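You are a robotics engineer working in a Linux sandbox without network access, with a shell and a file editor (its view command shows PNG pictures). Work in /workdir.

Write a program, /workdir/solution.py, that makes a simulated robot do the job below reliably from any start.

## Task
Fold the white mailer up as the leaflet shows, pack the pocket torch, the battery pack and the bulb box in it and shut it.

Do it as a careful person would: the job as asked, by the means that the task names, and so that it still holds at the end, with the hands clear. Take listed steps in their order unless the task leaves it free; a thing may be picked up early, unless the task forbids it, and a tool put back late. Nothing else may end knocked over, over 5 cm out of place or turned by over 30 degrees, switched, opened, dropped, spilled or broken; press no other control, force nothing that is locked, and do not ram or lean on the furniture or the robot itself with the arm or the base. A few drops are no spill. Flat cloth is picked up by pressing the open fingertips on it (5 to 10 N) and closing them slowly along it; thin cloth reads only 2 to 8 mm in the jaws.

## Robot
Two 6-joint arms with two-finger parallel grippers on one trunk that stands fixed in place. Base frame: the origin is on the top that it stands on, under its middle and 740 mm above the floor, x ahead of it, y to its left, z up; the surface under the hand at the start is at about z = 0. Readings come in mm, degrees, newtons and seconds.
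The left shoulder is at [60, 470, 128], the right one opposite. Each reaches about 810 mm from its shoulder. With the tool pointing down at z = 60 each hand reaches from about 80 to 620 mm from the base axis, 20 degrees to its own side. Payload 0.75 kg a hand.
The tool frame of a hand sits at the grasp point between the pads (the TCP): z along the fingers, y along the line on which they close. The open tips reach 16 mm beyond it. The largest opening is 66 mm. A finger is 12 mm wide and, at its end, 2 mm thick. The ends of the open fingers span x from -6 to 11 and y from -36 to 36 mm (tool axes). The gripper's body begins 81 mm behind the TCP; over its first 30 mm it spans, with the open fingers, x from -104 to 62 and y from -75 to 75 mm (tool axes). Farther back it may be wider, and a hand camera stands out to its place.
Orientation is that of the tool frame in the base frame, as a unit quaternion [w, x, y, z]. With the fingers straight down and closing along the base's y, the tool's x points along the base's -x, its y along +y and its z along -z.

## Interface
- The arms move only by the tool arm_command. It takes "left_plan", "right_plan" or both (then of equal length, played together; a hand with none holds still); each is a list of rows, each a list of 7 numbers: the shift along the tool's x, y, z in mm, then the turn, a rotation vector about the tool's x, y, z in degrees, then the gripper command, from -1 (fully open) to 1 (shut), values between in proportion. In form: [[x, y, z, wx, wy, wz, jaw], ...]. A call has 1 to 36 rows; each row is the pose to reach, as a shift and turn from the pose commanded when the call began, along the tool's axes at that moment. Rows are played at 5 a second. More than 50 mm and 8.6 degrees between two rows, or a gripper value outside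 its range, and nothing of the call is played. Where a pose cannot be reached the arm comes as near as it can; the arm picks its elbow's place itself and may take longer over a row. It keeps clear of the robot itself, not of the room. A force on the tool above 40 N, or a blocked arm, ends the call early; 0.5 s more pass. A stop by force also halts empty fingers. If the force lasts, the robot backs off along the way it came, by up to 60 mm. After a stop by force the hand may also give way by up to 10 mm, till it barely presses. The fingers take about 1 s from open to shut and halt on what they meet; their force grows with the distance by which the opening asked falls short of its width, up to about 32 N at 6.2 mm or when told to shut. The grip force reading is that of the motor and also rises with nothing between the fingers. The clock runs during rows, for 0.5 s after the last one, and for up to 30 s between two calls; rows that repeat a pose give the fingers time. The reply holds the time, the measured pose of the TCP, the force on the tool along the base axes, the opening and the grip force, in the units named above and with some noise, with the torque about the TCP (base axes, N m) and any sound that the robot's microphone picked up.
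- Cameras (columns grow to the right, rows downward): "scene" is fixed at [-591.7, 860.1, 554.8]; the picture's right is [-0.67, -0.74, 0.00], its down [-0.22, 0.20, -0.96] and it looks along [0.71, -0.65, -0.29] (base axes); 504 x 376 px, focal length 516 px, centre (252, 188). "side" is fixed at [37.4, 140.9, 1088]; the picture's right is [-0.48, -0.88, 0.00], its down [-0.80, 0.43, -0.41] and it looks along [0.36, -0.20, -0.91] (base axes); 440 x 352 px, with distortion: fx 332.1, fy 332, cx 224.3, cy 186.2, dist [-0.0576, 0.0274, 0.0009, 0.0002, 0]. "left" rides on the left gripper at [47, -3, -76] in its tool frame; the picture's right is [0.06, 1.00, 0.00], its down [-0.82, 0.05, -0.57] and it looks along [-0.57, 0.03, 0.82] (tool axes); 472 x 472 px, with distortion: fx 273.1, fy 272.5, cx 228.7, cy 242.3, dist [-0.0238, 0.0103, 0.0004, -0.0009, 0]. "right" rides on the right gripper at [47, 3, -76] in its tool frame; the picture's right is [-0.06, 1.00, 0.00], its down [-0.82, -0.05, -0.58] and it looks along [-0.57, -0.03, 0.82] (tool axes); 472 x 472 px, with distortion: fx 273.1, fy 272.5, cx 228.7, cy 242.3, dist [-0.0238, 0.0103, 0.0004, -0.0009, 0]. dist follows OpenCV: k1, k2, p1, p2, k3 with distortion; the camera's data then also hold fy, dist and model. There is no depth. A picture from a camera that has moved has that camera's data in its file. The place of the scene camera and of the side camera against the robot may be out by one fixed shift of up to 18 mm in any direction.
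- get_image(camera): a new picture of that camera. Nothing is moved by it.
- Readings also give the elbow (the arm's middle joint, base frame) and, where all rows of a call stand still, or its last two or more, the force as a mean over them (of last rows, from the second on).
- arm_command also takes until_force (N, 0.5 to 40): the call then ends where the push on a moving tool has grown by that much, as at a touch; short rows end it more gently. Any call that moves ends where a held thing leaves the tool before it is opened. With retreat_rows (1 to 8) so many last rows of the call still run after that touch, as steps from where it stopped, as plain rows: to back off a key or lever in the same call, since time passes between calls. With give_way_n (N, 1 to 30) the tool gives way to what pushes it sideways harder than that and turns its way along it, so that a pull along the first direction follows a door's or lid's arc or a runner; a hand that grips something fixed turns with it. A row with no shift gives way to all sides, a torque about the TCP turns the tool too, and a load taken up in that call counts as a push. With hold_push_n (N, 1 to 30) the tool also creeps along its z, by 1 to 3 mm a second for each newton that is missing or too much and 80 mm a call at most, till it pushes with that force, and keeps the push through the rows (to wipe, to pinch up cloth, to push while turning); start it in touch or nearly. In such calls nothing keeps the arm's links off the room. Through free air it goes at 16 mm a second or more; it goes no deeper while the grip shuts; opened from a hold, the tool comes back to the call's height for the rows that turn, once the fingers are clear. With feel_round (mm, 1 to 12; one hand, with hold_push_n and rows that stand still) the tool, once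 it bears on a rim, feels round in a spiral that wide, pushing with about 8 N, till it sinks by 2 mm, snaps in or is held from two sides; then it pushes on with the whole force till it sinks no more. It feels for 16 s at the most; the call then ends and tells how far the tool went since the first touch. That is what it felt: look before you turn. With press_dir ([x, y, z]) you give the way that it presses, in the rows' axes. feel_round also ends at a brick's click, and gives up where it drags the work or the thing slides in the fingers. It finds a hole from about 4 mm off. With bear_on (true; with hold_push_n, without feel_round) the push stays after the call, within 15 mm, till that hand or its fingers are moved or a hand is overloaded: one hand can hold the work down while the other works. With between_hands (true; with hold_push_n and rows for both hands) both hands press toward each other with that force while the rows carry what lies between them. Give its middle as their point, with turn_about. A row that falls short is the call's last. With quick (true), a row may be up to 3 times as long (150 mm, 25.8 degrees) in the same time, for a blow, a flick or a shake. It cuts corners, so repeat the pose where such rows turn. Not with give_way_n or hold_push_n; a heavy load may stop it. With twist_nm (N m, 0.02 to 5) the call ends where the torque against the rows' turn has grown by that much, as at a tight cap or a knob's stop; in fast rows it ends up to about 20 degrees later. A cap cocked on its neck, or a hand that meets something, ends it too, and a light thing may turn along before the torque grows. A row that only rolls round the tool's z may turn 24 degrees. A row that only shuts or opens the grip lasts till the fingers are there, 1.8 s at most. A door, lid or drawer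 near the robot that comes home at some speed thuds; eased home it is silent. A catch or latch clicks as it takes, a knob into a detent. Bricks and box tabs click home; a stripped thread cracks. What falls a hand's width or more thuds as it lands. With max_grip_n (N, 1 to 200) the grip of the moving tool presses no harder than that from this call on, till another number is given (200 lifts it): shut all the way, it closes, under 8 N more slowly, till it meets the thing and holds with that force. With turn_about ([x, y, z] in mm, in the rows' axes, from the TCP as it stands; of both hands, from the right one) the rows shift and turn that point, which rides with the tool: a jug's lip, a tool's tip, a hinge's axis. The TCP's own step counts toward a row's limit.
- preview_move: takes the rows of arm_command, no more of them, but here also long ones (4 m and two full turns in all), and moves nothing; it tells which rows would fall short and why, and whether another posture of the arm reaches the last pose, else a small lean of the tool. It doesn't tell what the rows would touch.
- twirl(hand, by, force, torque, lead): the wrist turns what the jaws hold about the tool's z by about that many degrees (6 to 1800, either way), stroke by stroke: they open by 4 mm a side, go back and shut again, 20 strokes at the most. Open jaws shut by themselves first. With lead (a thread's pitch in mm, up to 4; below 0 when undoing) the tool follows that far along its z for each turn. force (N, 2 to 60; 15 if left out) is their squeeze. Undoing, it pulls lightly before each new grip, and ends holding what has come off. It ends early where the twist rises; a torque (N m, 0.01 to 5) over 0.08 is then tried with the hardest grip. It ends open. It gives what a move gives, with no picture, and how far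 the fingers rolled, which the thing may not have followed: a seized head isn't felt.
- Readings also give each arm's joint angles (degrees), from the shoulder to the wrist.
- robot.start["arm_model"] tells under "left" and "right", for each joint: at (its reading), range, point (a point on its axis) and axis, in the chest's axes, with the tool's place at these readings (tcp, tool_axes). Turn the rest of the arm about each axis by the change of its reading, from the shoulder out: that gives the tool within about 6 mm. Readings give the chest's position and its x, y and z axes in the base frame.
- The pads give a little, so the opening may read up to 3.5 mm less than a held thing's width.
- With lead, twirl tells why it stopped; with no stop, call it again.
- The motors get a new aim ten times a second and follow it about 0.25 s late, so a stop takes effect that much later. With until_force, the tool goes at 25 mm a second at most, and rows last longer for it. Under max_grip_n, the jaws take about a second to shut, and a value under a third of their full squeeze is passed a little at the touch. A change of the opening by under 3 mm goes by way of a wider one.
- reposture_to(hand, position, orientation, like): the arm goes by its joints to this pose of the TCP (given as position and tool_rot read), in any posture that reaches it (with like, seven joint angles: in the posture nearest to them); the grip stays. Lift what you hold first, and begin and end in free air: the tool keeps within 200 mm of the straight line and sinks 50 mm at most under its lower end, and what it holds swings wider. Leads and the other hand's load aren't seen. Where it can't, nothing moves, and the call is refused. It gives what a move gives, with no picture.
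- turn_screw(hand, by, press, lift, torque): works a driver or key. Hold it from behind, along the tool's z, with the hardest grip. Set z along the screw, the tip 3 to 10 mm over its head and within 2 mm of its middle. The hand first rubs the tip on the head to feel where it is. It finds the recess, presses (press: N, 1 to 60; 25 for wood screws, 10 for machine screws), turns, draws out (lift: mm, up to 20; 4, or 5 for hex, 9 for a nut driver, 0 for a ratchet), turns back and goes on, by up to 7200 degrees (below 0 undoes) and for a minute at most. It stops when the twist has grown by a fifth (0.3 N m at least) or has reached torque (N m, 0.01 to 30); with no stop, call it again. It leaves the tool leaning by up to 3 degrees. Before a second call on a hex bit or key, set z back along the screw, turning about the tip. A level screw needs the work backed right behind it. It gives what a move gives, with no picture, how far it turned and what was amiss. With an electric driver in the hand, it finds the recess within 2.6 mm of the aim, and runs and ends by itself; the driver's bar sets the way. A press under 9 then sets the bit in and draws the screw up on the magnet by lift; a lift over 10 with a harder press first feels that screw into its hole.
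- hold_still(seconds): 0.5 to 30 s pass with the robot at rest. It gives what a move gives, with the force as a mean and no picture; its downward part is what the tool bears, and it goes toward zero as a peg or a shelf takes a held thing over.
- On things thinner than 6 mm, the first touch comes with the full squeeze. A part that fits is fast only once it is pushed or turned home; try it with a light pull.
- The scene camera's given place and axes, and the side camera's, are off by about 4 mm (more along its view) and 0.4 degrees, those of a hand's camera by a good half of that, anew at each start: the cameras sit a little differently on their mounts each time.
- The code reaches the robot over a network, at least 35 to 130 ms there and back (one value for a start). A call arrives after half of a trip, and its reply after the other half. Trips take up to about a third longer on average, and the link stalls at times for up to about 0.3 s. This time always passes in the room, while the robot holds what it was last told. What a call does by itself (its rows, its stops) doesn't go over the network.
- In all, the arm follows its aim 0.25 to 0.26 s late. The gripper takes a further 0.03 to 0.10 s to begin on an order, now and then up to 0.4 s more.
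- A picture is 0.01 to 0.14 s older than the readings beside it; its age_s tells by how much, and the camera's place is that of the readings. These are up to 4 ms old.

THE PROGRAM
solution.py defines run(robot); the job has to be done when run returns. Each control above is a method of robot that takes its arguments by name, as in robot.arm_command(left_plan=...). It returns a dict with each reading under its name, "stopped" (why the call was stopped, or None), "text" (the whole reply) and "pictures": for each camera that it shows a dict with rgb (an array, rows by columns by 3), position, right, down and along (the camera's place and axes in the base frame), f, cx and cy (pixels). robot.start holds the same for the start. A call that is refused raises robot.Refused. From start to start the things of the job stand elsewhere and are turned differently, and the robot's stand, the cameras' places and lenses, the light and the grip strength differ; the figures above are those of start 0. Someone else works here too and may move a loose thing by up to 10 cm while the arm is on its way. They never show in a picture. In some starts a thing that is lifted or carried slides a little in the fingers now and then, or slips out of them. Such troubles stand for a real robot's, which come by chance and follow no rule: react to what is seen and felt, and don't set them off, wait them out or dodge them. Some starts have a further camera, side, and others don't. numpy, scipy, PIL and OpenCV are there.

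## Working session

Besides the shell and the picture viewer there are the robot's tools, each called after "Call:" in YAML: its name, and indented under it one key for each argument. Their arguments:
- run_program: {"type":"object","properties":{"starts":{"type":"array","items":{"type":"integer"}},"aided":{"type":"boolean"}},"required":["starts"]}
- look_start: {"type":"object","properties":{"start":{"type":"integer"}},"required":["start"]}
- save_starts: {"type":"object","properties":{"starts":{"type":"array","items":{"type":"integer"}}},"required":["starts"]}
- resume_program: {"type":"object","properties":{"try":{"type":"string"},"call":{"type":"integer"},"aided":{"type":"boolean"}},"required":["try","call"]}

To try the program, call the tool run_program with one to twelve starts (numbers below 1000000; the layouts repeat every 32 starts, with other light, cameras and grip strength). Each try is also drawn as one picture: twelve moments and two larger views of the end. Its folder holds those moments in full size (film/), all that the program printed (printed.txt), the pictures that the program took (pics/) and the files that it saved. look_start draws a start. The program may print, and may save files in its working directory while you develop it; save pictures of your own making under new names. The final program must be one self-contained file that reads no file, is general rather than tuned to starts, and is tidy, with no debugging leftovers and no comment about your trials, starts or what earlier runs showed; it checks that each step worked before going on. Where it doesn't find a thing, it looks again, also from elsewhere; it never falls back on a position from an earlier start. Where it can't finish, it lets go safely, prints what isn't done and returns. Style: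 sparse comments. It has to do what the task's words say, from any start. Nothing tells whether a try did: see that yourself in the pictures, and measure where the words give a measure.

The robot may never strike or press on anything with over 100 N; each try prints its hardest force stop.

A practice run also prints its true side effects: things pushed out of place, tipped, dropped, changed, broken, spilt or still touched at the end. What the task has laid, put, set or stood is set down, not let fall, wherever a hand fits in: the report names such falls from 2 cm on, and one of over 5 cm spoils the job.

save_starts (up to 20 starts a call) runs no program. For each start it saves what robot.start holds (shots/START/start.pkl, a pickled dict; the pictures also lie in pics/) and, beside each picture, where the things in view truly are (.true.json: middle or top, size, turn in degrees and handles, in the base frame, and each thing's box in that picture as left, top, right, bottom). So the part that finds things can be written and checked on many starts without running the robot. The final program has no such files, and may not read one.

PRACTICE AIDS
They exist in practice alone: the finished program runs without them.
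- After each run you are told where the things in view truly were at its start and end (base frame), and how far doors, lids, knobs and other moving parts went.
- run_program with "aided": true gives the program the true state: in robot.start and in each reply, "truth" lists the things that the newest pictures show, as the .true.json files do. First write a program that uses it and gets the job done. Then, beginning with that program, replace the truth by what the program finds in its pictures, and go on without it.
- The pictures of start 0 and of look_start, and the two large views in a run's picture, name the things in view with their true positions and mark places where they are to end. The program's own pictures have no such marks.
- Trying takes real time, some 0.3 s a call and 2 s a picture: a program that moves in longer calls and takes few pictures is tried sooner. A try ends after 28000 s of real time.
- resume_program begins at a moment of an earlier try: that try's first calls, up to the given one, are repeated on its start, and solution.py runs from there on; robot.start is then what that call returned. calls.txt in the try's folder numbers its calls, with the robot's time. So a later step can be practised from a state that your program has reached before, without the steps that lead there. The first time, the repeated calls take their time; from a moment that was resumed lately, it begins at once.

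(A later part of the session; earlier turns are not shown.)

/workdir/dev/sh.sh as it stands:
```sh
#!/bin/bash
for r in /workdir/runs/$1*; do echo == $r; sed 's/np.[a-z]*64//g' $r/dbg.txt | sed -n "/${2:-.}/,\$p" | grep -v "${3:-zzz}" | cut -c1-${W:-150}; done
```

Call:
run_program:
  starts: [171,173,174,176,177,179,182,183]
  aided: true

```text
start 171: the program ran to its end; ended at 1174 s after 726 calls; force stops 0; side effects: none; picture: runs/059_start171/film.png
truly, at the start (base frame, mm): white mailer middle [250.0, -264.0, 2.0], turned -43.0 degrees; pocket torch middle [264.0, 122.0, 9.0], turned -9.0 degrees; white mailer inside top [253.0, -261.0, 3.0], turned -43.0 degrees; battery pack middle [428.0, -514.0, 8.0], turned -76.0 degrees; bulb box middle [496.0, -287.0, 8.0], turned 134.0 degrees; white mailer left lid wing middle [291.0, -74.0, 2.0], turned to 0.0 degrees (shut 90.0, open 0.0); white mailer left back ear middle [228.0, -130.0, 2.0], turned to 0.0 degrees (shut 90.0, open 0.0); white mailer tuck flap middle [418.0, -85.0, 2.0], turned to -0.0 degrees (shut 90.0, open 0.0); white mailer lid middle [364.0, -142.0, 2.0], turned to -0.0 degrees (shut 90.0, open 0.0); white mailer right front ear middle [272.0, -398.0, 2.0], turned to -0.0 degrees (shut 90.0, open 0.0); white mailer back wall middle [308.0, -202.0, 2.0], turned to -0.0 degrees (shut 90.0, open 0.0); white mailer right outer wall middle [337.0, -346.0, 2.0], turned to -0.0 degrees (shut 90.0, open 0.0); white mailer front wall middle [193.0, -325.0, 2.0], turned to 0.0 degrees (shut 90.0, open 0.0); white mailer right wall top middle [363.0, -370.0, 2.0], turned to 0.0 degrees (shut 90.0, open 0.0); white mailer left wall top middle [137.0, -158.0, 2.0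], turned to 0.0 degrees (shut 90.0, open 0.0); white mailer left outer wall middle [162.0, -182.0, 2.0], turned to -0.0 degrees (shut 90.0, open 0.0)
truly, at the end (base frame, mm): white mailer middle [307.0, 39.0, 2.0], turned 90.0 degrees; pocket torch middle [278.0, 48.0, 12.0], turned 89.0 degrees; white mailer inside top [303.0, 39.0, 3.0], turned 90.0 degrees; battery pack middle [324.0, 62.0, 11.0], turned -88.0 degrees; bulb box middle [322.0, -3.0, 11.0], turned 179.0 degrees; reflector cup middle [328.0, 360.0, 12.0], turned -90.0 degrees; lens disc middle [408.0, 360.0, 9.0], turned -90.0 degrees; reflector cup middle [328.0, 435.0, 12.0], turned -90.0 degrees; reflector cup middle [328.0, 285.0, 12.0], turned -90.0 degrees; lens disc middle [408.0, 435.0, 9.0], turned -90.0 degrees; lens disc middle [408.0, 285.0, 9.0], turned -90.0 degrees; lamp module middle [258.0, 435.0, 8.0], turned -90.0 degrees; alloy thumb nut middle [483.0, 380.0, 9.0], turned 90.0 degrees; driver block middle [503.0, 440.0, 13.0], turned -90.0 degrees; switch cap middle [488.0, 285.0, 8.0], turned -90.0 degrees; alloy thumb nut middle [533.0, 335.0, 9.0], turned 90.0 degrees
truly, parts that move: white mailer left lid wing turns from 90 (shut) to 0 (open) degrees: 0 at the start, 0 to 164.2 on the way, 95.8 at the end; white mailer left back ear turns from 90 (shut) to 0 (open) degrees: 0 at the start, -17.9 to 150.5 on the way, 89.5 at the end; white mailer tuck flap turns from 90 (shut) to 0 (open) degrees: -0 at the start, -0 to 123.1 on the way, 88.2 at the end; white mailer lid turns from 90 (shut) to 0 (open) degrees: -0 at the start, -8.4 to 91.4 on the way, 91.4 at the end; white mailer right front ear turns from 90 (shut) to 0 (open) degrees: -0 at the start, -31.5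 to 145.3 on the way, 89.4 at the end; white mailer back wall turns from 90 (shut) to 0 (open) degrees: -0 at the start, -0.1 to 144.2 on the way, 91.2 at the end; white mailer right outer wall turns from 90 (shut) to 0 (open) degrees: -0 at the start, -0.2 to 90.4 on the way, 89.6 at the end; white mailer front wall turns from 90 (shut) to 0 (open) degrees: 0 at the start, 0 to 147.8 on the way, 87.8 at the end
The mailer is folded, packed and shut.

start 173: the program ran to its end; ended at 826 s after 497 calls; force stops 0; side effects: none; picture: runs/059_start173/film.png
truly, at the start (base frame, mm): white mailer middle [256.0, -268.0, 2.0], turned -32.0 degrees; pocket torch middle [317.0, 92.0, 9.0], turned -81.0 degrees; white mailer inside top [259.0, -265.0, 3.0], turned -32.0 degrees; battery pack middle [223.0, -475.0, 8.0], turned 175.0 degrees; bulb box middle [484.0, -437.0, 8.0], turned 155.0 degrees; lens disc middle [408.0, 435.0, 9.0], turned -90.0 degrees; reflector cup middle [328.0, 435.0, 12.0], turned -90.0 degrees; driver block middle [503.0, 440.0, 13.0], turned -90.0 degrees; white mailer right front ear middle [304.0, -396.0, 2.0], turned to -0.0 degrees (shut 90.0, open 0.0); lens disc middle [408.0, 360.0, 9.0], turned -90.0 degrees; alloy thumb nut middle [483.0, 380.0, 9.0], turned 90.0 degrees; reflector cup middle [328.0, 360.0, 12.0], turned -90.0 degrees; lamp module middle [258.0, 435.0, 8.0], turned -90.0 degrees; white mailer right wall top middle [388.0, -350.0, 2.0], turned to 0.0 degrees (shut 90.0, open 0.0); white mailer right inner wall middle [417.0, -369.0, 2.0], turned to 0.0 degrees (shut 90.0, open 0.0); white mailer right outer wall middle [358.0, -332.0, 2.0], turned to -0.0 degrees (shut 90.0, open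 0.0)
truly, at the end (base frame, mm): white mailer middle [284.0, -49.0, 2.0], turned 90.0 degrees; pocket torch middle [259.0, -39.0, 12.0], turned -90.0 degrees; white mailer inside top [280.0, -49.0, 3.0], turned 90.0 degrees; battery pack middle [223.0, -475.0, 8.0], turned 175.0 degrees; bulb box middle [484.0, -437.0, 8.0], turned 155.0 degrees; reflector cup middle [328.0, 360.0, 12.0], turned -90.0 degrees; reflector cup middle [328.0, 435.0, 12.0], turned -90.0 degrees; lens disc middle [408.0, 360.0, 9.0], turned -90.0 degrees; lens disc middle [408.0, 435.0, 9.0], turned -90.0 degrees; lamp module middle [258.0, 360.0, 8.0], turned -90.0 degrees; lamp module middle [258.0, 435.0, 8.0], turned -90.0 degrees; reflector cup middle [328.0, 285.0, 12.0], turned -90.0 degrees; lens disc middle [408.0, 285.0, 9.0], turned -90.0 degrees; lamp module middle [258.0, 285.0, 8.0], turned -90.0 degrees; alloy thumb nut middle [483.0, 380.0, 9.0], turned 90.0 degrees; driver block middle [503.0, 440.0, 13.0], turned -90.0 degrees
truly, parts that move: white mailer right front ear turns from 90 (shut) to 0 (open) degrees: -0 at the start, -34.7 to 151.7 on the way, 89.4 at the end; white mailer right wall top turns from 90 (shut) to 0 (open) degrees: 0 at the start, -0.8 to 98.3 on the way, 81 at the end; white mailer right inner wall turns from 90 (shut) to 0 (open) degrees: 0 at the start, 0 to 99.5 on the way, 98.2 at the end; white mailer right outer wall turns from 90 (shut) to 0 (open) degrees: -0 at the start, -0.1 to 90.4 on the way, 89.6 at the end; white mailer back wall turns from 90 (shut) to 0 (open) degrees: -0 at the start, -0.1 to 146.3 on the way, 85.9 at the end; white mailer front wall turns from 90 (shut) to 0 (open) degrees: 0 at the start, 0 to 148.6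 on the way, 88.4 at the end; white mailer left outer wall turns from 90 (shut) to 0 (open) degrees: -0 at the start, -0.1 to 90.4 on the way, 89.5 at the end; white mailer left back ear turns from 90 (shut) to 0 (open) degrees: 0 at the start, -23.5 to 149.2 on the way, 89.4 at the end
At packing: a move fell short
At packing: a move fell short
At packing: a move fell short
At packing: a move fell short
At packing: a move fell short
Not done: packing, the left wing, the tuck flap, the right wing, the lid, shutting

start 174: the program ran to its end; ended at 959 s after 598 calls; force stops 1, the hardest at 43 N; side effects: none; picture: runs/059_start174/film.png
truly, at the start (base frame, mm): white mailer middle [251.0, -169.0, 2.0], turned -141.0 degrees; pocket torch middle [318.0, 127.0, 9.0], turned 62.0 degrees; white mailer inside top [254.0, -172.0, 3.0], turned -141.0 degrees; battery pack middle [216.0, -424.0, 8.0], turned 125.0 degrees; bulb box middle [493.0, -443.0, 8.0], turned 96.0 degrees; white mailer left front ear middle [284.0, -37.0, 2.0], turned to -0.0 degrees (shut 90.0, open 0.0); white mailer left outer wall middle [345.0, -94.0, 2.0], turned to -0.0 degrees (shut 90.0, open 0.0); white mailer left wall top middle [372.0, -72.0, 2.0], turned to 0.0 degrees (shut 90.0, open 0.0); white mailer left inner wall middle [399.0, -51.0, 2.0], turned to 0.0 degrees (shut 90.0, open 0.0); white mailer front wall middle [199.0, -104.0, 2.0], turned to 0.0 degrees (shut 90.0, open 0.0); white mailer left back ear middle [387.0, -166.0, 2.0], turned to 0.0 degrees (shut 90.0, open 0.0); white mailer tuck flap middle [405.0, -360.0, 2.0], turned to -0.0 degrees (shut 90.0, open 0.0); white mailer back wall middle [304.0, -235.0, 2.0], turned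 to -0.0 degrees (shut 90.0, open 0.0); white mailer right front ear middle [115.0, -172.0, 2.0], turned to -0.0 degrees (shut 90.0, open 0.0); white mailer right lid wing middle [277.0, -362.0, 2.0], turned to 0.0 degrees (shut 90.0, open 0.0); white mailer lid middle [355.0, -299.0, 2.0], turned to -0.0 degrees (shut 90.0, open 0.0)
truly, at the end (base frame, mm): white mailer middle [287.0, -51.0, 2.0], turned 90.0 degrees; pocket torch middle [263.0, -42.0, 12.0], turned 90.0 degrees; white mailer inside top [283.0, -50.0, 3.0], turned 90.0 degrees; battery pack middle [158.0, -480.0, 8.0], turned 111.0 degrees; bulb box middle [493.0, -443.0, 8.0], turned 96.0 degrees; reflector cup middle [328.0, 360.0, 12.0], turned -90.0 degrees; reflector cup middle [328.0, 435.0, 12.0], turned -90.0 degrees; lens disc middle [408.0, 360.0, 9.0], turned -90.0 degrees; lens disc middle [408.0, 435.0, 9.0], turned -90.0 degrees; lamp module middle [258.0, 360.0, 8.0], turned -90.0 degrees; lamp module middle [258.0, 435.0, 8.0], turned -90.0 degrees; reflector cup middle [328.0, 285.0, 12.0], turned -90.0 degrees; lens disc middle [408.0, 285.0, 9.0], turned -90.0 degrees; lamp module middle [258.0, 285.0, 8.0], turned -90.0 degrees; alloy thumb nut middle [483.0, 380.0, 9.0], turned 90.0 degrees; driver block middle [503.0, 440.0, 13.0], turned -90.0 degrees
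truly, parts that move: white mailer left front ear turns from 90 (shut) to 0 (open) degrees: -0 at the start, -29.5 to 155.2 on the way, 89.5 at the end; white mailer left outer wall turns from 90 (shut) to 0 (open) degrees: -0 at the start, -0.1 to 90.4 on the way, 89.5 at the end; white mailer left wall top turns from 90 (shut) to 0 (open) degrees: 0 at the start, -0.5 to 97.8 on the way, 86.4 at the end; white mailer left inner wall turns from 90 (shut) to 0 (open) degrees: 0 at the start, 0 to 101.5 on the way, 92.9 at the end; white mailer front wall turns from 90 (shut) to 0 (open) degrees: 0 at the start, 0 to 147.4 on the way, 89.8 at the end; white mailer left back ear turns from 90 (shut) to 0 (open) degrees: 0 at the start, -20.7 to 152.6 on the way, 89.4 at the end; white mailer tuck flap turns from 90 (shut) to 0 (open) degrees: -0 at the start, -0 to 41.5 on the way, 19.6 at the end; white mailer back wall turns from 90 (shut) to 0 (open) degrees: -0 at the start, -0 to 145.3 on the way, 85.8 at the end
At laying the blank ready: a move fell short
At laying the blank ready: stopped in row 15 (right hand): the force on the tool passed its limit at 43 N (the readings are from after the stop); the commanded pose is now the measured one
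At packing: the right hand finds no way
At packing: the right hand finds no way
At packing: the right hand finds no way
At packing: the right hand has no way to work at [ 154. -480.   20.]
At packing: the right hand finds no way
Not done: packing, the left wing, the tuck flap, the right wing, the lid, shutting

start 176: the program ran to its end; ended at 1484 s after 924 calls; force stops 0; side effects: none; picture: runs/059_start176/film.png
truly, at the start (base frame, mm): white mailer middle [281.0, -225.0, 2.0], turned 123.0 degrees; pocket torch middle [457.0, 68.0, 9.0], turned -163.0 degrees; white mailer inside top [277.0, -227.0, 3.0], turned 123.0 degrees; battery pack middle [277.0, -437.0, 8.0], turned -42.0 degrees; bulb box middle [339.0, -510.0, 8.0], turned 70.0 degrees; lens disc middle [408.0, 435.0, 9.0], turned -90.0 degrees; reflector cup middle [328.0, 435.0, 12.0], turned -90.0 degrees; white mailer left inner wall middle [384.0, -383.0, 2.0], turned to 0.0 degrees (shut 90.0, open 0.0); driver block middle [503.0, 440.0, 13.0], turned -90.0 degrees; lens disc middle [408.0, 360.0, 9.0], turned -90.0 degrees; white mailer left wall top middle [366.0, -354.0, 2.0], turned to 0.0 degrees (shut 90.0, open 0.0); alloy thumb nut middle [483.0, 380.0, 9.0], turned 90.0 degrees; reflector cup middle [328.0, 360.0, 12.0], turned -90.0 degrees; white mailer left outer wall middle [346.0, -325.0, 2.0], turned to -0.0 degrees (shut 90.0, open 0.0); lamp module middle [258.0, 435.0, 8.0], turned -90.0 degrees; white mailer left back ear middle [271.0, -360.0, 2.0], turned to 0.0 degrees (shut 90.0, open 0.0)
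truly, at the end (base frame, mm): white mailer middle [254.0, 55.0, 2.0], turned 73.0 degrees; pocket torch middle [233.0, 77.0, 12.0], turned -104.0 degrees; white mailer inside top [250.0, 56.0, 3.0], turned 73.0 degrees; battery pack middle [280.0, 75.0, 11.0], turned -103.0 degrees; bulb box middle [255.0, 7.0, 11.0], turned -17.0 degrees; reflector cup middle [328.0, 360.0, 12.0], turned -90.0 degrees; reflector cup middle [328.0, 435.0, 12.0], turned -90.0 degrees; lens disc middle [408.0, 360.0, 9.0], turned -90.0 degrees; lens disc middle [408.0, 435.0, 9.0], turned -90.0 degrees; reflector cup middle [328.0, 285.0, 12.0], turned -90.0 degrees; lamp module middle [258.0, 360.0, 8.0], turned -90.0 degrees; lamp module middle [258.0, 435.0, 8.0], turned -90.0 degrees; lens disc middle [408.0, 285.0, 9.0], turned -90.0 degrees; alloy thumb nut middle [483.0, 380.0, 9.0], turned 90.0 degrees; lamp module middle [258.0, 285.0, 8.0], turned -90.0 degrees; driver block middle [503.0, 440.0, 13.0], turned -90.0 degrees
truly, parts that move: white mailer left inner wall turns from 90 (shut) to 0 (open) degrees: 0 at the start, 0 to 98.9 on the way, 96 at the end; white mailer left wall top turns from 90 (shut) to 0 (open) degrees: 0 at the start, -0.4 to 97.6 on the way, 83.3 at the end; white mailer left outer wall turns from 90 (shut) to 0 (open) degrees: -0 at the start, -0.1 to 90.4 on the way, 89.6 at the end; white mailer left back ear turns from 90 (shut) to 0 (open) degrees: 0 at the start, -18.4 to 150.5 on the way, 89.5 at the end; white mailer back wall turns from 90 (shut) to 0 (open) degrees: -0 at the start, -0.1 to 144.4 on the way, 91.2 at the end; white mailer right back ear turns from 90 (shut) to 0 (open) degrees: 0 at the start, -18.4 to 145.8 on the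 way, 89.5 at the end; white mailer lid turns from 90 (shut) to 0 (open) degrees: -0 at the start, -9.3 to 87 on the way, 53.9 at the end; white mailer right outer wall turns from 90 (shut) to 0 (open) degrees: -0 at the start, -0.1 to 90.4 on the way, 89.6 at the end
At packing: stopped (right hand): the held thing left the tool; the commanded pose is now the measured one
At shutting: the lid does not stay shut
At shutting: the lid does not stay shut
At shutting: the lid does not stay shut
At shutting: the lid does not stay shut
At shutting: the lid does not stay shut
Not done: shutting

start 177: the program ran to its end; ended at 744 s after 496 calls; force stops 0; side effects: none; picture: runs/059_start177/film.png
truly, at the start (base frame, mm): white mailer middle [227.0, -280.0, 2.0], turned 78.0 degrees; pocket torch middle [275.0, 24.0, 9.0], turned 68.0 degrees; white mailer inside top [223.0, -279.0, 3.0], turned 78.0 degrees; battery pack middle [374.0, -396.0, 8.0], turned -44.0 degrees; bulb box middle [372.0, -492.0, 8.0], turned 60.0 degrees; driver block middle [453.0, 390.0, 13.0], turned -90.0 degrees; lens disc middle [358.0, 385.0, 9.0], turned -90.0 degrees; alloy thumb nut middle [433.0, 330.0, 9.0], turned 90.0 degrees; reflector cup middle [278.0, 385.0, 12.0], turned -90.0 degrees; lens disc middle [358.0, 310.0, 9.0], turned -90.0 degrees; reflector cup middle [278.0, 310.0, 12.0], turned -90.0 degrees; alloy thumb nut middle [483.0, 285.0, 9.0], turned 90.0 degrees; lamp module middle [208.0, 385.0, 8.0], turned -90.0 degrees; work light leaflet middle [646.0, 565.0, 133.0], turned -90.0 degrees; lens disc middle [358.0, 235.0, 9.0], turned -90.0 degrees; switch cap middle [438.0, 235.0, 8.0], turned -90.0 degrees
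truly, at the end (base frame, mm): white mailer middle [274.0, -197.0, 2.0], turned 2.0 degrees; pocket torch middle [454.0, 157.0, 9.0], turned 50.0 degrees; white mailer inside top [274.0, -193.0, 3.0], turned 2.0 degrees; battery pack middle [432.0, -371.0, 8.0], turned -74.0 degrees; bulb box middle [372.0, -492.0, 8.0], turned 60.0 degrees; lens disc middle [358.0, 385.0, 9.0], turned -90.0 degrees; reflector cup middle [278.0, 385.0, 12.0], turned -90.0 degrees; lens disc middle [358.0, 310.0, 9.0], turned -90.0 degrees; reflector cup middle [278.0, 310.0, 12.0], turned -90.0 degrees; alloy thumb nut middle [433.0, 330.0, 9.0], turned 90.0 degrees; driver block middle [453.0, 390.0, 13.0], turned -90.0 degrees; lamp module middle [208.0, 385.0, 8.0], turned -90.0 degrees; lens disc middle [358.0, 235.0, 9.0], turned -90.0 degrees; lamp module middle [208.0, 310.0, 8.0], turned -90.0 degrees; reflector cup middle [278.0, 235.0, 12.0], turned -90.0 degrees; alloy thumb nut middle [483.0, 285.0, 9.0], turned 90.0 degrees
truly, parts that move: white mailer left back ear turns from 90 (shut) to 0 (open) degrees: 0 at the start, 0 to 0.4 on the way, 0.3 at the end; white mailer back wall turns from 90 (shut) to 0 (open) degrees: -0 at the start, -0.1 to 0.1 on the way, -0 at the end; white mailer right back ear turns from 90 (shut) to 0 (open) degrees: 0 at the start, 0 to 0.2 on the way, 0.2 at the end; white mailer right outer wall turns from 90 (shut) to 0 (open) degrees: -0 at the start, -0 to 0.2 on the way, 0 at the end; white mailer right lid wing turns from 90 (shut) to 0 (open) degrees: 0 at the start, 0 to 0.3 on the way, 0.3 at the end; white mailer lid turns from 90 (shut) to 0 (open) degrees: -0 at the start, -0 to -0 on the way, -0 at the end; white mailer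 right wall top turns from 90 (shut) to 0 (open) degrees: 0 at the start, 0 to 0 on the way, 0 at the end; white mailer right inner wall turns from 90 (shut) to 0 (open) degrees: 0 at the start, 0 to 0 on the way, 0 at the end
At the back wall: the tuck flap does not come up
At the back wall: the tuck flap does not come up
At the back wall: the tuck flap does not come up
At the back wall: the tuck flap does not come up
At the back wall: the left hand cannot reach [254.  35.  55.]
Not done: the back wall, the left ears, the right ears, the right wall, the left wall, packing, the left wing, the tuck flap, the right wing, the lid, shutting

start 179: the program ran to its end; ended at 1057 s after 666 calls; force stops 0; side effects: none; picture: runs/059_start179/film.png
truly, at the start (base frame, mm): white mailer middle [317.0, -174.0, 2.0], turned 53.0 degrees; pocket torch middle [292.0, 118.0, 9.0], turned -129.0 degrees; white mailer inside top [314.0, -172.0, 3.0], turned 53.0 degrees; battery pack middle [372.0, -498.0, 8.0], turned 64.0 degrees; bulb box middle [299.0, -435.0, 8.0], turned -43.0 degrees; white mailer right back ear middle [316.0, -39.0, 2.0], turned to 0.0 degrees (shut 90.0, open 0.0); white mailer right lid wing middle [244.0, 6.0, 2.0], turned to 0.0 degrees (shut 90.0, open 0.0); white mailer back wall middle [250.0, -124.0, 2.0], turned to -0.0 degrees (shut 90.0, open 0.0); white mailer lid middle [184.0, -74.0, 2.0], turned to -0.0 degrees (shut 90.0, open 0.0); white mailer right outer wall middle [389.0, -79.0, 2.0], turned to -0.0 degrees (shut 90.0, open 0.0); white mailer right wall top middle [410.0, -51.0, 2.0], turned to 0.0 degrees (shut 90.0, open 0.0); white mailer right inner wall middle [431.0, -23.0, 2.0], turned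 to 0.0 degrees (shut 90.0, open 0.0); white mailer tuck flap middle [121.0, -27.0, 2.0], turned to -0.0 degrees (shut 90.0, open 0.0); white mailer left front ear middle [318.0, -310.0, 2.0], turned to -0.0 degrees (shut 90.0, open 0.0); white mailer left wall top middle [224.0, -298.0, 2.0], turned to 0.0 degrees (shut 90.0, open 0.0); white mailer right front ear middle [448.0, -138.0, 2.0], turned to -0.0 degrees (shut 90.0, open 0.0)
truly, at the end (base frame, mm): white mailer middle [306.0, 48.0, 2.0], turned 89.0 degrees; pocket torch middle [280.0, 59.0, 12.0], turned -91.0 degrees; bulb box middle [318.0, 8.0, 11.0], turned 0.0 degrees; reflector cup middle [328.0, 360.0, 12.0], turned -90.0 degrees; reflector cup middle [328.0, 435.0, 12.0], turned -90.0 degrees; lens disc middle [408.0, 360.0, 9.0], turned -90.0 degrees; lens disc middle [408.0, 435.0, 9.0], turned -90.0 degrees; lamp module middle [258.0, 360.0, 8.0], turned -90.0 degrees; reflector cup middle [328.0, 285.0, 12.0], turned -90.0 degrees; lamp module middle [258.0, 435.0, 8.0], turned -90.0 degrees; lens disc middle [408.0, 285.0, 9.0], turned -90.0 degrees; lamp module middle [258.0, 285.0, 8.0], turned -90.0 degrees; alloy thumb nut middle [483.0, 380.0, 9.0], turned 90.0 degrees; driver block middle [503.0, 440.0, 13.0], turned -90.0 degrees; switch cap middle [488.0, 285.0, 8.0], turned -90.0 degrees; alloy thumb nut middle [533.0, 335.0, 9.0], turned 90.0 degrees
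truly, parts that move: white mailer right back ear turns from 90 (shut) to 0 (open) degrees: 0 at the start, -17.2 to 142.4 on the way, 89.5 at the end; white mailer right lid wing turns from 90 (shut) to 0 (open) degrees: 0 at the start, 0 to 164.4 on the way, 93.6 at the end; white mailer back wall turns from 90 (shut) to 0 (open) degrees: -0 at the start, -0.1 to 143.9 on the way, 91.2 at the end; white mailer lid turns from 90 (shut) to 0 (open) degrees: -0 at the start, -12.4 to 91.4 on the way, 91.4 at the end; white mailer right outer wall turns from 90 (shut) to 0 (open) degrees: -0 at the start, -0.1 to 90.4 on the way, 89.6 at the end; white mailer right wall top turns from 90 (shut) to 0 (open) degrees: 0 at the start, -0.6 to 95.8 on the way, 80.5 at the end; white mailer right inner wall turns from 90 (shut) to 0 (open) degrees: 0 at the start, 0 to 111.4 on the way, 98.8 at the end; white mailer tuck flap turns from 90 (shut) to 0 (open) degrees: -0 at the start, -0 to 128.7 on the way, 88.2 at the end
The mailer is folded, packed and shut.

start 182: the program ran to its end; ended at 1195 s after 766 calls; force stops 0; side effects: none; picture: runs/059_start182/film.png
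truly, at the start (base frame, mm): white mailer middle [209.0, -131.0, 2.0], turned -94.0 degrees; pocket torch middle [409.0, 81.0, 9.0], turned 174.0 degrees; white mailer inside top [213.0, -131.0, 3.0], turned -94.0 degrees; battery pack middle [303.0, -429.0, 8.0], turned 161.0 degrees; bulb box middle [582.0, -428.0, 8.0], turned 178.0 degrees; white mailer left back ear middle [298.0, -29.0, 2.0], turned to 0.0 degrees (shut 90.0, open 0.0); white mailer left outer wall middle [217.0, -11.0, 2.0], turned to -0.0 degrees (shut 90.0, open 0.0); white mailer left wall top middle [219.0, 24.0, 2.0], turned to 0.0 degrees (shut 90.0, open 0.0); white mailer left inner wall middle [221.0, 58.0, 2.0], turned to 0.0 degrees (shut 90.0, open 0.0); white mailer left lid wing middle [381.0, -42.0, 2.0], turned to 0.0 degrees (shut 90.0, open 0.0); white mailer back wall middle [293.0, -136.0, 2.0], turned to -0.0 degrees (shut 90.0, open 0.0); white mailer left front ear middle [133.0, -18.0, 2.0], turned to -0.0 degrees (shut 90.0, open 0.0); white mailer lid middle [375.0, -142.0, 2.0], turned to -0.0 degrees (shut 90.0, open 0.0); white mailer front wall middle [125.0, -125.0, 2.0], turned to 0.0 degrees (shut 90.0, open 0.0); white mailer tuck flap middle [453.0, -147.0, 2.0], turned to -0.0 degrees (shut 90.0, open 0.0); white mailer right back ear middle [284.0, -244.0, 2.0], turned to 0.0 degrees (shut 90.0, open 0.0)
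truly, at the end (base frame, mm): white mailer middle [312.0, 44.0, 2.0], turned 89.0 degrees; pocket torch middle [286.0, 60.0, 12.0], turned 89.0 degrees; bulb box middle [320.0, 6.0, 11.0], turned 179.0 degrees; reflector cup middle [328.0, 360.0, 12.0], turned -90.0 degrees; reflector cup middle [328.0, 435.0, 12.0], turned -90.0 degrees; lens disc middle [408.0, 360.0, 9.0], turned -90.0 degrees; lens disc middle [408.0, 435.0, 9.0], turned -90.0 degrees; reflector cup middle [328.0, 285.0, 12.0], turned -90.0 degrees; lens disc middle [408.0, 285.0, 9.0], turned -90.0 degrees; alloy thumb nut middle [483.0, 380.0, 9.0], turned 90.0 degrees; driver block middle [503.0, 440.0, 13.0], turned -90.0 degrees; switch cap middle [488.0, 285.0, 8.0], turned -90.0 degrees; alloy thumb nut middle [533.0, 335.0, 9.0], turned 90.0 degrees; white mailer right wall top middle [314.0, 130.0, 65.0], turned to 80.6 degrees (shut 90.0, open 0.0); white mailer right outer wall middle [314.0, 133.0, 33.0], turned to 89.6 degrees (shut 90.0, open 0.0); white mailer right front ear middle [344.0, 129.0, 32.0], turned to 89.5 degrees (shut 90.0, open 0.0)
truly, parts that move: white mailer left back ear turns from 90 (shut) to 0 (open) degrees: 0 at the start, -25.8 to 149.1 on the way, 89.5 at the end; white mailer left outer wall turns from 90 (shut) to 0 (open) degrees: -0 at the start, -0.1 to 90.4 on the way, 89.6 at the end; white mailer left wall top turns from 90 (shut) to 0 (open) degrees: 0 at the start, -0.3 to 98 on the way, 84.3 at the end; white mailer left inner wall turns from 90 (shut) to 0 (open) degrees: 0 at the start, 0 to 99.7 on the way, 95.1 at the end; white mailer left lid wing turns from 90 (shut) to 0 (open) degrees: 0 at the start, -1.1 to 164.7 on the way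, 95.2 at the end; white mailer back wall turns from 90 (shut) to 0 (open) degrees: -0 at the start, -0 to 147.1 on the way, 91.2 at the end; white mailer left front ear turns from 90 (shut) to 0 (open) degrees: -0 at the start, -38.1 to 157.1 on the way, 89.5 at the end; white mailer lid turns from 90 (shut) to 0 (open) degrees: -0 at the start, -9.9 to 91.4 on the way, 91.4 at the end
At the left wing: a wing does not stay bent
At the left wing: a wing does not stay folded
The mailer is folded, packed and shut.

start 183: the program ran to its end; ended at 1109 s after 695 calls; force stops 0; side effects: none; picture: runs/059_start183/film.png
truly, at the start (base frame, mm): white mailer middle [243.0, -166.0, 2.0], turned -101.0 degrees; pocket torch middle [459.0, 106.0, 9.0], turned 136.0 degrees; white mailer inside top [247.0, -167.0, 3.0], turned -101.0 degrees; battery pack middle [318.0, -502.0, 8.0], turned 118.0 degrees; bulb box middle [331.0, -397.0, 8.0], turned 11.0 degrees; driver block middle [453.0, 440.0, 13.0], turned -90.0 degrees; lens disc middle [358.0, 435.0, 9.0], turned -90.0 degrees; alloy thumb nut middle [433.0, 380.0, 9.0], turned 90.0 degrees; white mailer right back ear middle [303.0, -288.0, 2.0], turned to 0.0 degrees (shut 90.0, open 0.0); lens disc middle [358.0, 360.0, 9.0], turned -90.0 degrees; white mailer right lid wing middle [387.0, -297.0, 2.0], turned to 0.0 degrees (shut 90.0, open 0.0); reflector cup middle [278.0, 435.0, 12.0], turned -90.0 degrees; white mailer right wall top middle [213.0, -318.0, 2.0], turned to 0.0 degrees (shut 90.0, open 0.0); white mailer right inner wall middle [206.0, -352.0, 2.0], turned to 0.0 degrees (shut 90.0, open 0.0); white mailer right outer wall middle [220.0, -284.0, 2.0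], turned to -0.0 degrees (shut 90.0, open 0.0); alloy thumb nut middle [483.0, 335.0, 9.0], turned 90.0 degrees
truly, at the end (base frame, mm): white mailer middle [301.0, 49.0, 2.0], turned 92.0 degrees; pocket torch middle [275.0, 64.0, 12.0], turned 92.0 degrees; white mailer inside top [297.0, 49.0, 3.0], turned 92.0 degrees; battery pack middle [319.0, 75.0, 11.0], turned -86.0 degrees; bulb box middle [316.0, 11.0, 11.0], turned 1.0 degrees; lens disc middle [358.0, 360.0, 9.0], turned -90.0 degrees; lens disc middle [358.0, 435.0, 9.0], turned -90.0 degrees; reflector cup middle [278.0, 360.0, 12.0], turned -90.0 degrees; alloy thumb nut middle [433.0, 380.0, 9.0], turned 90.0 degrees; reflector cup middle [278.0, 435.0, 12.0], turned -90.0 degrees; lens disc middle [358.0, 285.0, 9.0], turned -90.0 degrees; reflector cup middle [278.0, 285.0, 12.0], turned -90.0 degrees; driver block middle [453.0, 440.0, 13.0], turned -90.0 degrees; switch cap middle [438.0, 285.0, 8.0], turned -90.0 degrees; lamp module middle [208.0, 360.0, 8.0], turned -90.0 degrees; alloy thumb nut middle [483.0, 335.0, 9.0], turned 90.0 degrees
truly, parts that move: white mailer right back ear turns from 90 (shut) to 0 (open) degrees: 0 at the start, -18.9 to 141.5 on the way, 89.5 at the end; white mailer right lid wing turns from 90 (shut) to 0 (open) degrees: 0 at the start, 0 to 167.9 on the way, 97 at the end; white mailer right wall top turns from 90 (shut) to 0 (open) degrees: 0 at the start, -0.5 to 96 on the way, 82.3 at the end; white mailer right inner wall turns from 90 (shut) to 0 (open) degrees: 0 at the start, 0 to 98.8 on the way, 97 at the end; white mailer right outer wall turns from 90 (shut) to 0 (open) degrees: -0 at the start, -0.1 to 90.4 on the way, 89.6 at the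 end; white mailer back wall turns from 90 (shut) to 0 (open) degrees: -0 at the start, -0 to 144.6 on the way, 91.2 at the end; white mailer right front ear turns from 90 (shut) to 0 (open) degrees: -0 at the start, -36.9 to 154.2 on the way, 89.5 at the end; white mailer front wall turns from 90 (shut) to 0 (open) degrees: 0 at the start, 0 to 149.1 on the way, 89.1 at the end
At the left wing: a wing does not stay folded
The mailer is folded, packed and shut.
```

```bash
cd /workdir/dev; W=260 sh sh.sh 059_start173 'STEP packing' | head -24;  W=260 sh sh.sh 059_start174 'STEP packing' | grep -v look | head -24 | cut -c1-330; sed -n '/STEP laying/,/STEP the front/p' ../runs/059_start174/dbg.txt | grep -v look | cut -c1-250
```

```text
== /workdir/runs/059_start173
369 STEP packing: M(-1,3,0) l(86,-19,101) e(0,1,-4) F(-1,-1,-3) clock 663
376 look 199 0.76 0.00 0.01 : M(0,7,1)
376 work [30  1] cost 1: M(0,7,1)
379 look 90 0.70 0.00 0.18 : M(0,6,1)
381 seized 8.6: M(1,6,1) r(-85,-17,44) e(0,1,-1) F(3,-4,0)
383 carried: M(2,6,1) r(-84,-17,44) e(1,1,0) F(-6,5,0)
390 look 308 0.65 0.00 0.06 lid~6: M(0,4,1)
393 item pocket torch: (404,194) err(3,-1,0)
396 gripped 16.1: M(0,4,1) l(171,-118,4) e(1,0,0) F(-1,-1,3)
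397 work 90 cost 27: M(0,4,1)
402 look 24 0.72 0.00 0.20 : M(0,4,1)
406 down 16.1: M(0,4,1) l(11,24,11) e(-1,0,2) F(-2,-2,1) poc(10,25,16,180,26) bat(-497,69,8,85,0) bul(-461,-192,8,65,0)
410 put: M(0,4,1) l(12,-14,94) e(0,1,3) F(9,7,-2) poc(10,29,12,180,0) bat(-497,69,8,85,0) bul(-461,-192,8,65,0)
414 look 165 0.68 0.00 0.01 : M(-1,8,1)
414 work [15  1] cost 2: M(-1,8,1)
419 look 53 0.54 0.00 0.37 : M(0,6,1)
421 seized 8.6: M(1,6,1) r(-85,-17,43) e(0,1,-2) F(-1,0,3)
423 carried: M(1,6,0) r(-85,-17,44) e(0,1,-1) F(7,-5,1)
429 look 306 0.83 0.00 0.03 lid~4: M(-2,5,0)
433 item battery pack: (225,-473) err(1,2,-4)
  434 !!  right hand out of reach, approached as far as the arm can: row 3 (row 3: the arm would meet the robot's body; short by 14.0 mm and 0.0 degrees)
435 TROUBLE a move fell short: M(-2,5,0) r(-424,69,49) e(0,0,0) F(-2,-1,2)
438 REFUSED it found no way there; nothing moved [  1.1 -28.8 150.3  -1.1  59.4 -89.7] [  1.3 -28.6 150.3  -1.2  59.4 -89.4]: M(-2,5,0) l(429,-53,229) e(2,1,1) F(1,0,-3)
== /workdir/runs/059_start174
452 STEP packing: M(0,6,-1) l(86,-22,101) e(1,-2,-4) F(0,0,-2) clock 792
459 work [30  1] cost 1: M(0,2,-1)
466 seized 8.7: M(0,2,-1) r(-85,-17,44) e(0,1,-1) F(4,-5,0)
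468 carried: M(-1,3,0) r(-86,-18,45) e(-1,0,0) F(-6,4,1)
480 item pocket torch: (406,205) err(-5,4,0)
483 gripped 15.9: M(-1,2,0) l(184,-118,2) e(0,0,-2) F(0,0,2)
484 work 90 cost 27: M(-1,2,0)
491 down 15.9: M(0,4,0) l(12,24,10) e(0,0,0) F(-1,-1,2) poc(9,25,17,0,25) bat(-498,137,8,21,0) bul(-464,-198,8,6,0)
495 put: M(0,4,0) l(12,-15,91) e(0,-1,1) F(9,8,-2) poc(9,28,12,0,0) bat(-498,137,8,21,0) bul(-464,-198,8,6,0)
499 work [15  1] cost 2: M(0,3,0)
504 seized 8.7: M(-1,5,0) r(-86,-16,43) e(-1,2,-2) F(0,0,2)
506 carried: M(-1,2,0) r(-85,-17,43) e(0,1,-2) F(6,-5,-1)
524 REFUSED it found no way there; nothing moved [ 14.  -56.4 125.8  -5.6 122.5  -7.9] [  5.1 -34.9 152.5  -7.2  74.  -14.3]: M(-2,3,0) r(-426,211,239) e(4,80,180) F(0,-2,2)
525 REFUSED it found no way there; nothing moved [  2.5 -25.2 124.   -7.5  92.6 -18.1] [  5.1 -34.9 152.5  -7.2  74.  -14.3]: M(-2,3,0) r(-435,51,167) e(-5,-80,109) F(0,4,-2)
526 REFUSED it found no way there; nothing moved [  2.5 -25.7 110.9  -7.7 106.1 -19.1] [  5.1 -34.9 152.5  -7.2  74.  -14.3]: M(-2,3,0) r(-435,50,238) e(-5,-80,180) F(1,0,-3)
527 REFUSED it found no way there; nothing moved [  2.5 -24.2 100.1  -8.  115.4 -19.9] [  5.1 -34.9 152.5  -7.2  74.  -14.3]: M(-2,3,0) r(-435,49,286) e(-5,-82,228) F(2,3,-4)
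528 REFUSED it found no way there; nothing moved [  1.3  -6.4  73.6  -8.7 124.  -22.1] [  5.1 -34.9 152.5  -7.2  74.  -14.3]: M(-2,3,0) r(-439,-31,338) e(-9,-161,279) F(0,4,-4)
529 REFUSED it found no way there; nothing moved [  5.1 -41.  120.3  -7.3 112.2 -16.9] [  5.1 -34.9 152.5  -7.2  74.  -14.3]: M(-2,3,0) r(-430,130,240) e(0,0,181) F(-2,-2,2)
530 TROUBLE the right hand finds no way: M(-2,3,0) r(-430,130,240) e(0,0,1) F(-2,-2,2)
533 STEP packing: M(-2,3,0) r(-429,131,239) e(1,0,0) F(-1,-2,2) clock 905
537 REFUSED it found no way there; nothing moved [  2.5 -25.2 124.   -7.5  92.6 -18.1] [  5.1 -34.9 152.5  -7.2  74.  -14.3]: M(-2,2,0) r(-435,51,169) e(-4,-80,111) F(0,-4,2)
538 REFUSED it found no way there; nothing moved [  2.5 -25.7 110.9  -7.7 106.1 -19.1] [  5.1 -34.9 152.5  -7.2  74.  -14.3]: M(-2,2,0) r(-435,52,238) e(-5,-80,180) F(0,0,-4)
539 REFUSED it found no way there; nothing moved [  2.5 -24.2 100.1  -8.  115.4 -19.9] [  5.1 -34.9 152.5  -7.2  74.  -14.3]: M(-2,2,0) r(-435,50,286) e(-5,-81,228) F(1,3,-3)
 32 STEP laying the blank ready: M(3,-1,0) r(85,231,298) e(0,0,1) F(-5,0,3) clock 44
 39 item pocket torch: (324,130) err(-5,4,0)
 44 gripped 15.7: M(2,-2,0) l(-240,-190,2) e(2,-1,-2) F(0,0,2)
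 50 down 15.7: M(2,-2,0) l(-352,-196,4) e(0,1,0) F(0,1,2) poc(-347,-198,11,-167,1) bat(189,175,8,-94,0) bul(-15,364,8,-123,0)
 53 item pocket torch: (405,205) err(-5,3,0)
 65 item battery pack: (216,-425) err(1,0,-1)
  66 !!  right hand out of reach, approached as far as the arm can: row 3 (row 3: the arm would meet the robot's body; short by 7.0 mm and 0.0 degrees)
 67 TROUBLE a move fell short: M(2,-2,0) r(191,177,42) e(0,0,0) F(0,0,2)
 73 STEP laying the blank ready: M(2,-2,0) r(191,177,97) e(1,1,1) F(0,0,-3) clock 96
 77 view steps [-12.3  69.1   0.    0.    0.  141.  -57.   76.    0. ]: M(3,0,0)
 77 work 4 cost 0: M(3,0,0)
 83 slid: M(-4,-2,1) r(-4,50,3) e(-4,-3,0) F(7,6,15)
 88 view steps [  0.    0.    0.    0.    0.  140.  -57.5  73.5   0. ]: M(1,-1,0)
 88 work 0 cost 4: M(1,-1,0)
 91 work hold [ 0.  54.  37.7] 30 180 cost 4: M(1,-1,0)
  108 !! stopped in row 15 (right hand): the force on the tool passed its limit at 43 N (the readings are from after the stop); the commanded pose is now the measured one
109 TROUBLE stopped in row 15 (right hand): the force on the tool passed its limit at 43 N (the readings are from after the stop); the commanded pose is now the measured one: M(28,26,50) r(114,215,0) e(0,0,0) F(-3,1,0)
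115 STEP laying the blank ready: M(28,24,49) r(112,216,55) e(-1,1,1) F(0,0,-4) clock 164
124 view steps [  0.    0.    0.    0.    0.   90.8 -72.4  66.4   0. ]: M(1,-1,0)
124 work 2 cost 5: M(1,-1,0)
127 work hold [ 0.  54.  17.2] 20 0 cost 4: M(1,-1,0)
141 slid: M(-6,15,-14) r(194,3,2) e(4,3,0) F(-2,-10,15)
149 view steps [  0.    0.    0.    0.    0.   51.7 -89.   57.9   0. ]: M(-1,-4,0)
149 work 2 cost 3: M(-1,-4,0)
152 work hold [  0.   54.  -20.2] 30 0 cost 3: M(-1,-4,0)
168 slid: M(7,9,-8) r(111,-80,2) e(5,0,0) F(-9,-7,15)
176 view steps [   0.     0.     0.     0.     0.    -0.6 -101.7   48.1    0. ]: M(-2,-1,-1)
176 work 2 cost 1: M(-2,-1,-1)
184 slid: M(3,3,-1) r(3,60,3) e(3,5,1) F(5,-7,17)
188 view steps [ 0.   0.   0.   0.   0.  -0.4 -5.8 -4.2  0. ]: M(-3,-1,0)
188 STEP the front wall: M(-3,-1,0) r(68,-47,109) e(1,-1,-1) F(3,5,0) clock 279
```

```bash
cd /workdir/dev; W=150 sh sh.sh 059_start177 'STEP laying' | head -70
```

```text
== /workdir/runs/059_start177
 30 STEP laying the blank ready: M(0,-3,-1) r(-98,-131,296) e(-1,0,1) F(4,-3,2) clock 39
 32 look 454 0.90 0.00 0.05 : M(2,-5,-2)
 37 item pocket torch: (271,26) err(0,-5,-1)
 42 gripped 15.7: M(2,-5,-2) l(310,10,3) e(0,2,0) F(0,0,2)
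 48 down 15.7: M(2,-5,-2) l(474,-145,4) e(-1,-1,0) F(-1,-1,3) poc(473,-149,9,-30,1) bat(-86,-170,8,-124,0) bul(-180,-186,8,-20,0)
 51 item pocket torch: (450,160) err(0,-5,-2)
 55 item battery pack: (375,-392) err(2,-3,-1)
 58 gripped 29.0: M(2,-5,-2) r(-82,-169,3) e(0,1,-1) F(0,-1,2)
 64 down 29.0: M(2,-5,-2) r(-43,-223,4) e(1,1,0) F(0,-1,1) poc(473,-149,9,-30,1) bat(-50,-224,10,-155,0) bul(-180,-186,8,-20,0)
 67 item battery pack: (435,-365) err(5,-5,0)
 67 view steps [ 66.   91.3   0.    0.    0.  -79.6 -17.  116.    0. ]: M(2,-5,-2)
 67 work 2 cost 2: M(2,-5,-2)
 73 look 101 0.78 0.00 0.14 : M(1,-2,-1)
 76 slid: M(4,-6,-2) r(5,53,2) e(4,-1,0) F(-8,5,13)
 81 look 687 0.94 0.00 0.06 : M(1,-6,-1)
 81 view steps [  0.    0.    0.    0.    0.  -78.2 -20.  111.3   0. ]: M(1,-6,-1)
 81 work 9 cost 7: M(1,-6,-1)
 84 work hold [   0.    54.  -178.8] 30 180 cost 5: M(1,-6,-1)
 89 look 52 0.49 0.00 0.54 : M(0,-5,-1)
 97 look 169 0.94 0.00 0.04 : M(-2,-3,-1)
101 slid: M(-6,17,20) r(-100,-79,3) e(4,1,-1) F(10,-13,30)
109 look 535 0.79 0.00 0.24 : M(3,-1,-1)
109 view steps [ 0.   0.   0.   0.   0.  -8.5  3.2 90.4  0. ]: M(3,-1,-1)
109 work 10 cost 4: M(3,-1,-1)
112 work hold [   0.   54. -115.] 30 180 cost 4: M(3,-1,-1)
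117 look 83 0.35 0.00 0.63 : M(3,-1,-1)
125 look 83 0.56 0.00 0.42 : M(2,0,-1)
128 slid: M(1,1,0) r(-106,-81,3) e(-1,-1,0) F(6,-11,18)
136 look 655 0.81 0.00 0.22 : M(4,-1,-1)
136 view steps [ 0.   0.   0.   0.   0.  -0.1  7.6 89.5  0. ]: M(4,-1,-1)
136 work 1 cost 1: M(4,-1,-1)
140 look 38 0.35 0.00 0.53 : M(4,-1,-1)
143 slid: M(10,6,0) r(1,61,2) e(0,6,0) F(-3,-10,18)
147 look 668 0.82 0.00 0.20 : M(6,-1,-1)
147 view steps [ 0.   0.   0.   0.   0.  -1.1 -1.9 -5.5  0. ]: M(6,-1,-1)
147 STEP the front wall: M(6,-1,-1) r(-85,81,136) e(-3,0,1) F(0,-1,-3) clock 202
149 look 669 0.81 0.00 0.20 front~-0: M(6,-1,-1)
149 work 1 cost 3: M(6,-1,-1)
152 look 206 0.95 0.00 0.05 : M(4,0,-1)
156 prised 44.2: M(6,-1,-1) r(40,-77,17) e(0,1,-4) F(-2,-5,4)
159 look 221 0.79 0.00 0.22 front~-0: M(3,-1,-1)
159 work 1 cost 0: M(3,-1,-1)
162 look 203 0.95 0.00 0.04 : M(3,-1,-1)
166 prised 44.0: M(4,-2,-1) r(39,-78,16) e(-1,0,-4) F(-2,-4,3)
169 look 222 0.78 0.00 0.22 front~-0: M(4,0,-1)
169 work 1 cost 0: M(4,0,-1)
174 look 203 0.96 0.00 0.04 : M(3,0,-1)
178 prised 44.6: M(5,-2,-2) r(41,-76,17) e(1,1,-4) F(-1,-3,5)
181 look 223 0.79 0.00 0.22 front~-0: M(4,0,0)
181 work 1 cost 0: M(4,0,0)
186 look 201 0.97 0.00 0.04 : M(4,0,0)
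190 prised 59.9: front=40 M(5,0,-1) r(41,-77,21) e(0,1,1) F(-3,-6,10)
193 look 219 0.94 0.00 0.07 front~16: front=17 M(4,-1,-1)
193 work [ 20 -90   0] cost 13: M(4,-1,-1)
196 work hold [ 15  38 -90] 30 180 cost 4: M(4,-1,-1)
200 look 63 0.78 0.00 0.11 : M(4,0,-1)
208 look 240 0.95 0.00 0.07 : M(5,2,-1)
211 over: front=146 fe+=-25 fe-=-25 M(6,4,0) r(32,-13,27) e(2,-1,2) F(-5,-11,7)
213 front done: front=86 fe+=-11 fe-=-11 M(6,4,0) r(30,-130,85) e(0,1,1) F(4,2,-1)
219 look 639 0.82 0.00 0.21 front~86 front ear+~-10 front ear-~-11: M(6,0,-1)
219 STEP the back wall: M(6,0,-1) r(-114,46,109) e(-2,1,-2) F(0,1,1) clock 318
222 look 399 0.82 0.00 0.27 back~1 tuck~-1: M(3,0,-1)
222 work -1 cost 4: M(3,0,-1)
225 look 137 1.00 0.00 0.00 : M(0,2,-1)
229 prised 45.6: M(1,5,-1) l(0,234,18) e(0,-2,-4) F(-1,4,4)
232 look 152 0.99 0.00 0.00 tuck~-1: M(1,1,-2)
232 work -1 cost 0: M(1,1,-2)
237 look 141 0.99 0.00 0.00 : M(0,2,-2)
241 prised 45.3: M(2,5,-1) l(-1,235,17) e(-1,-2,-4) F(-1,3,3)
```

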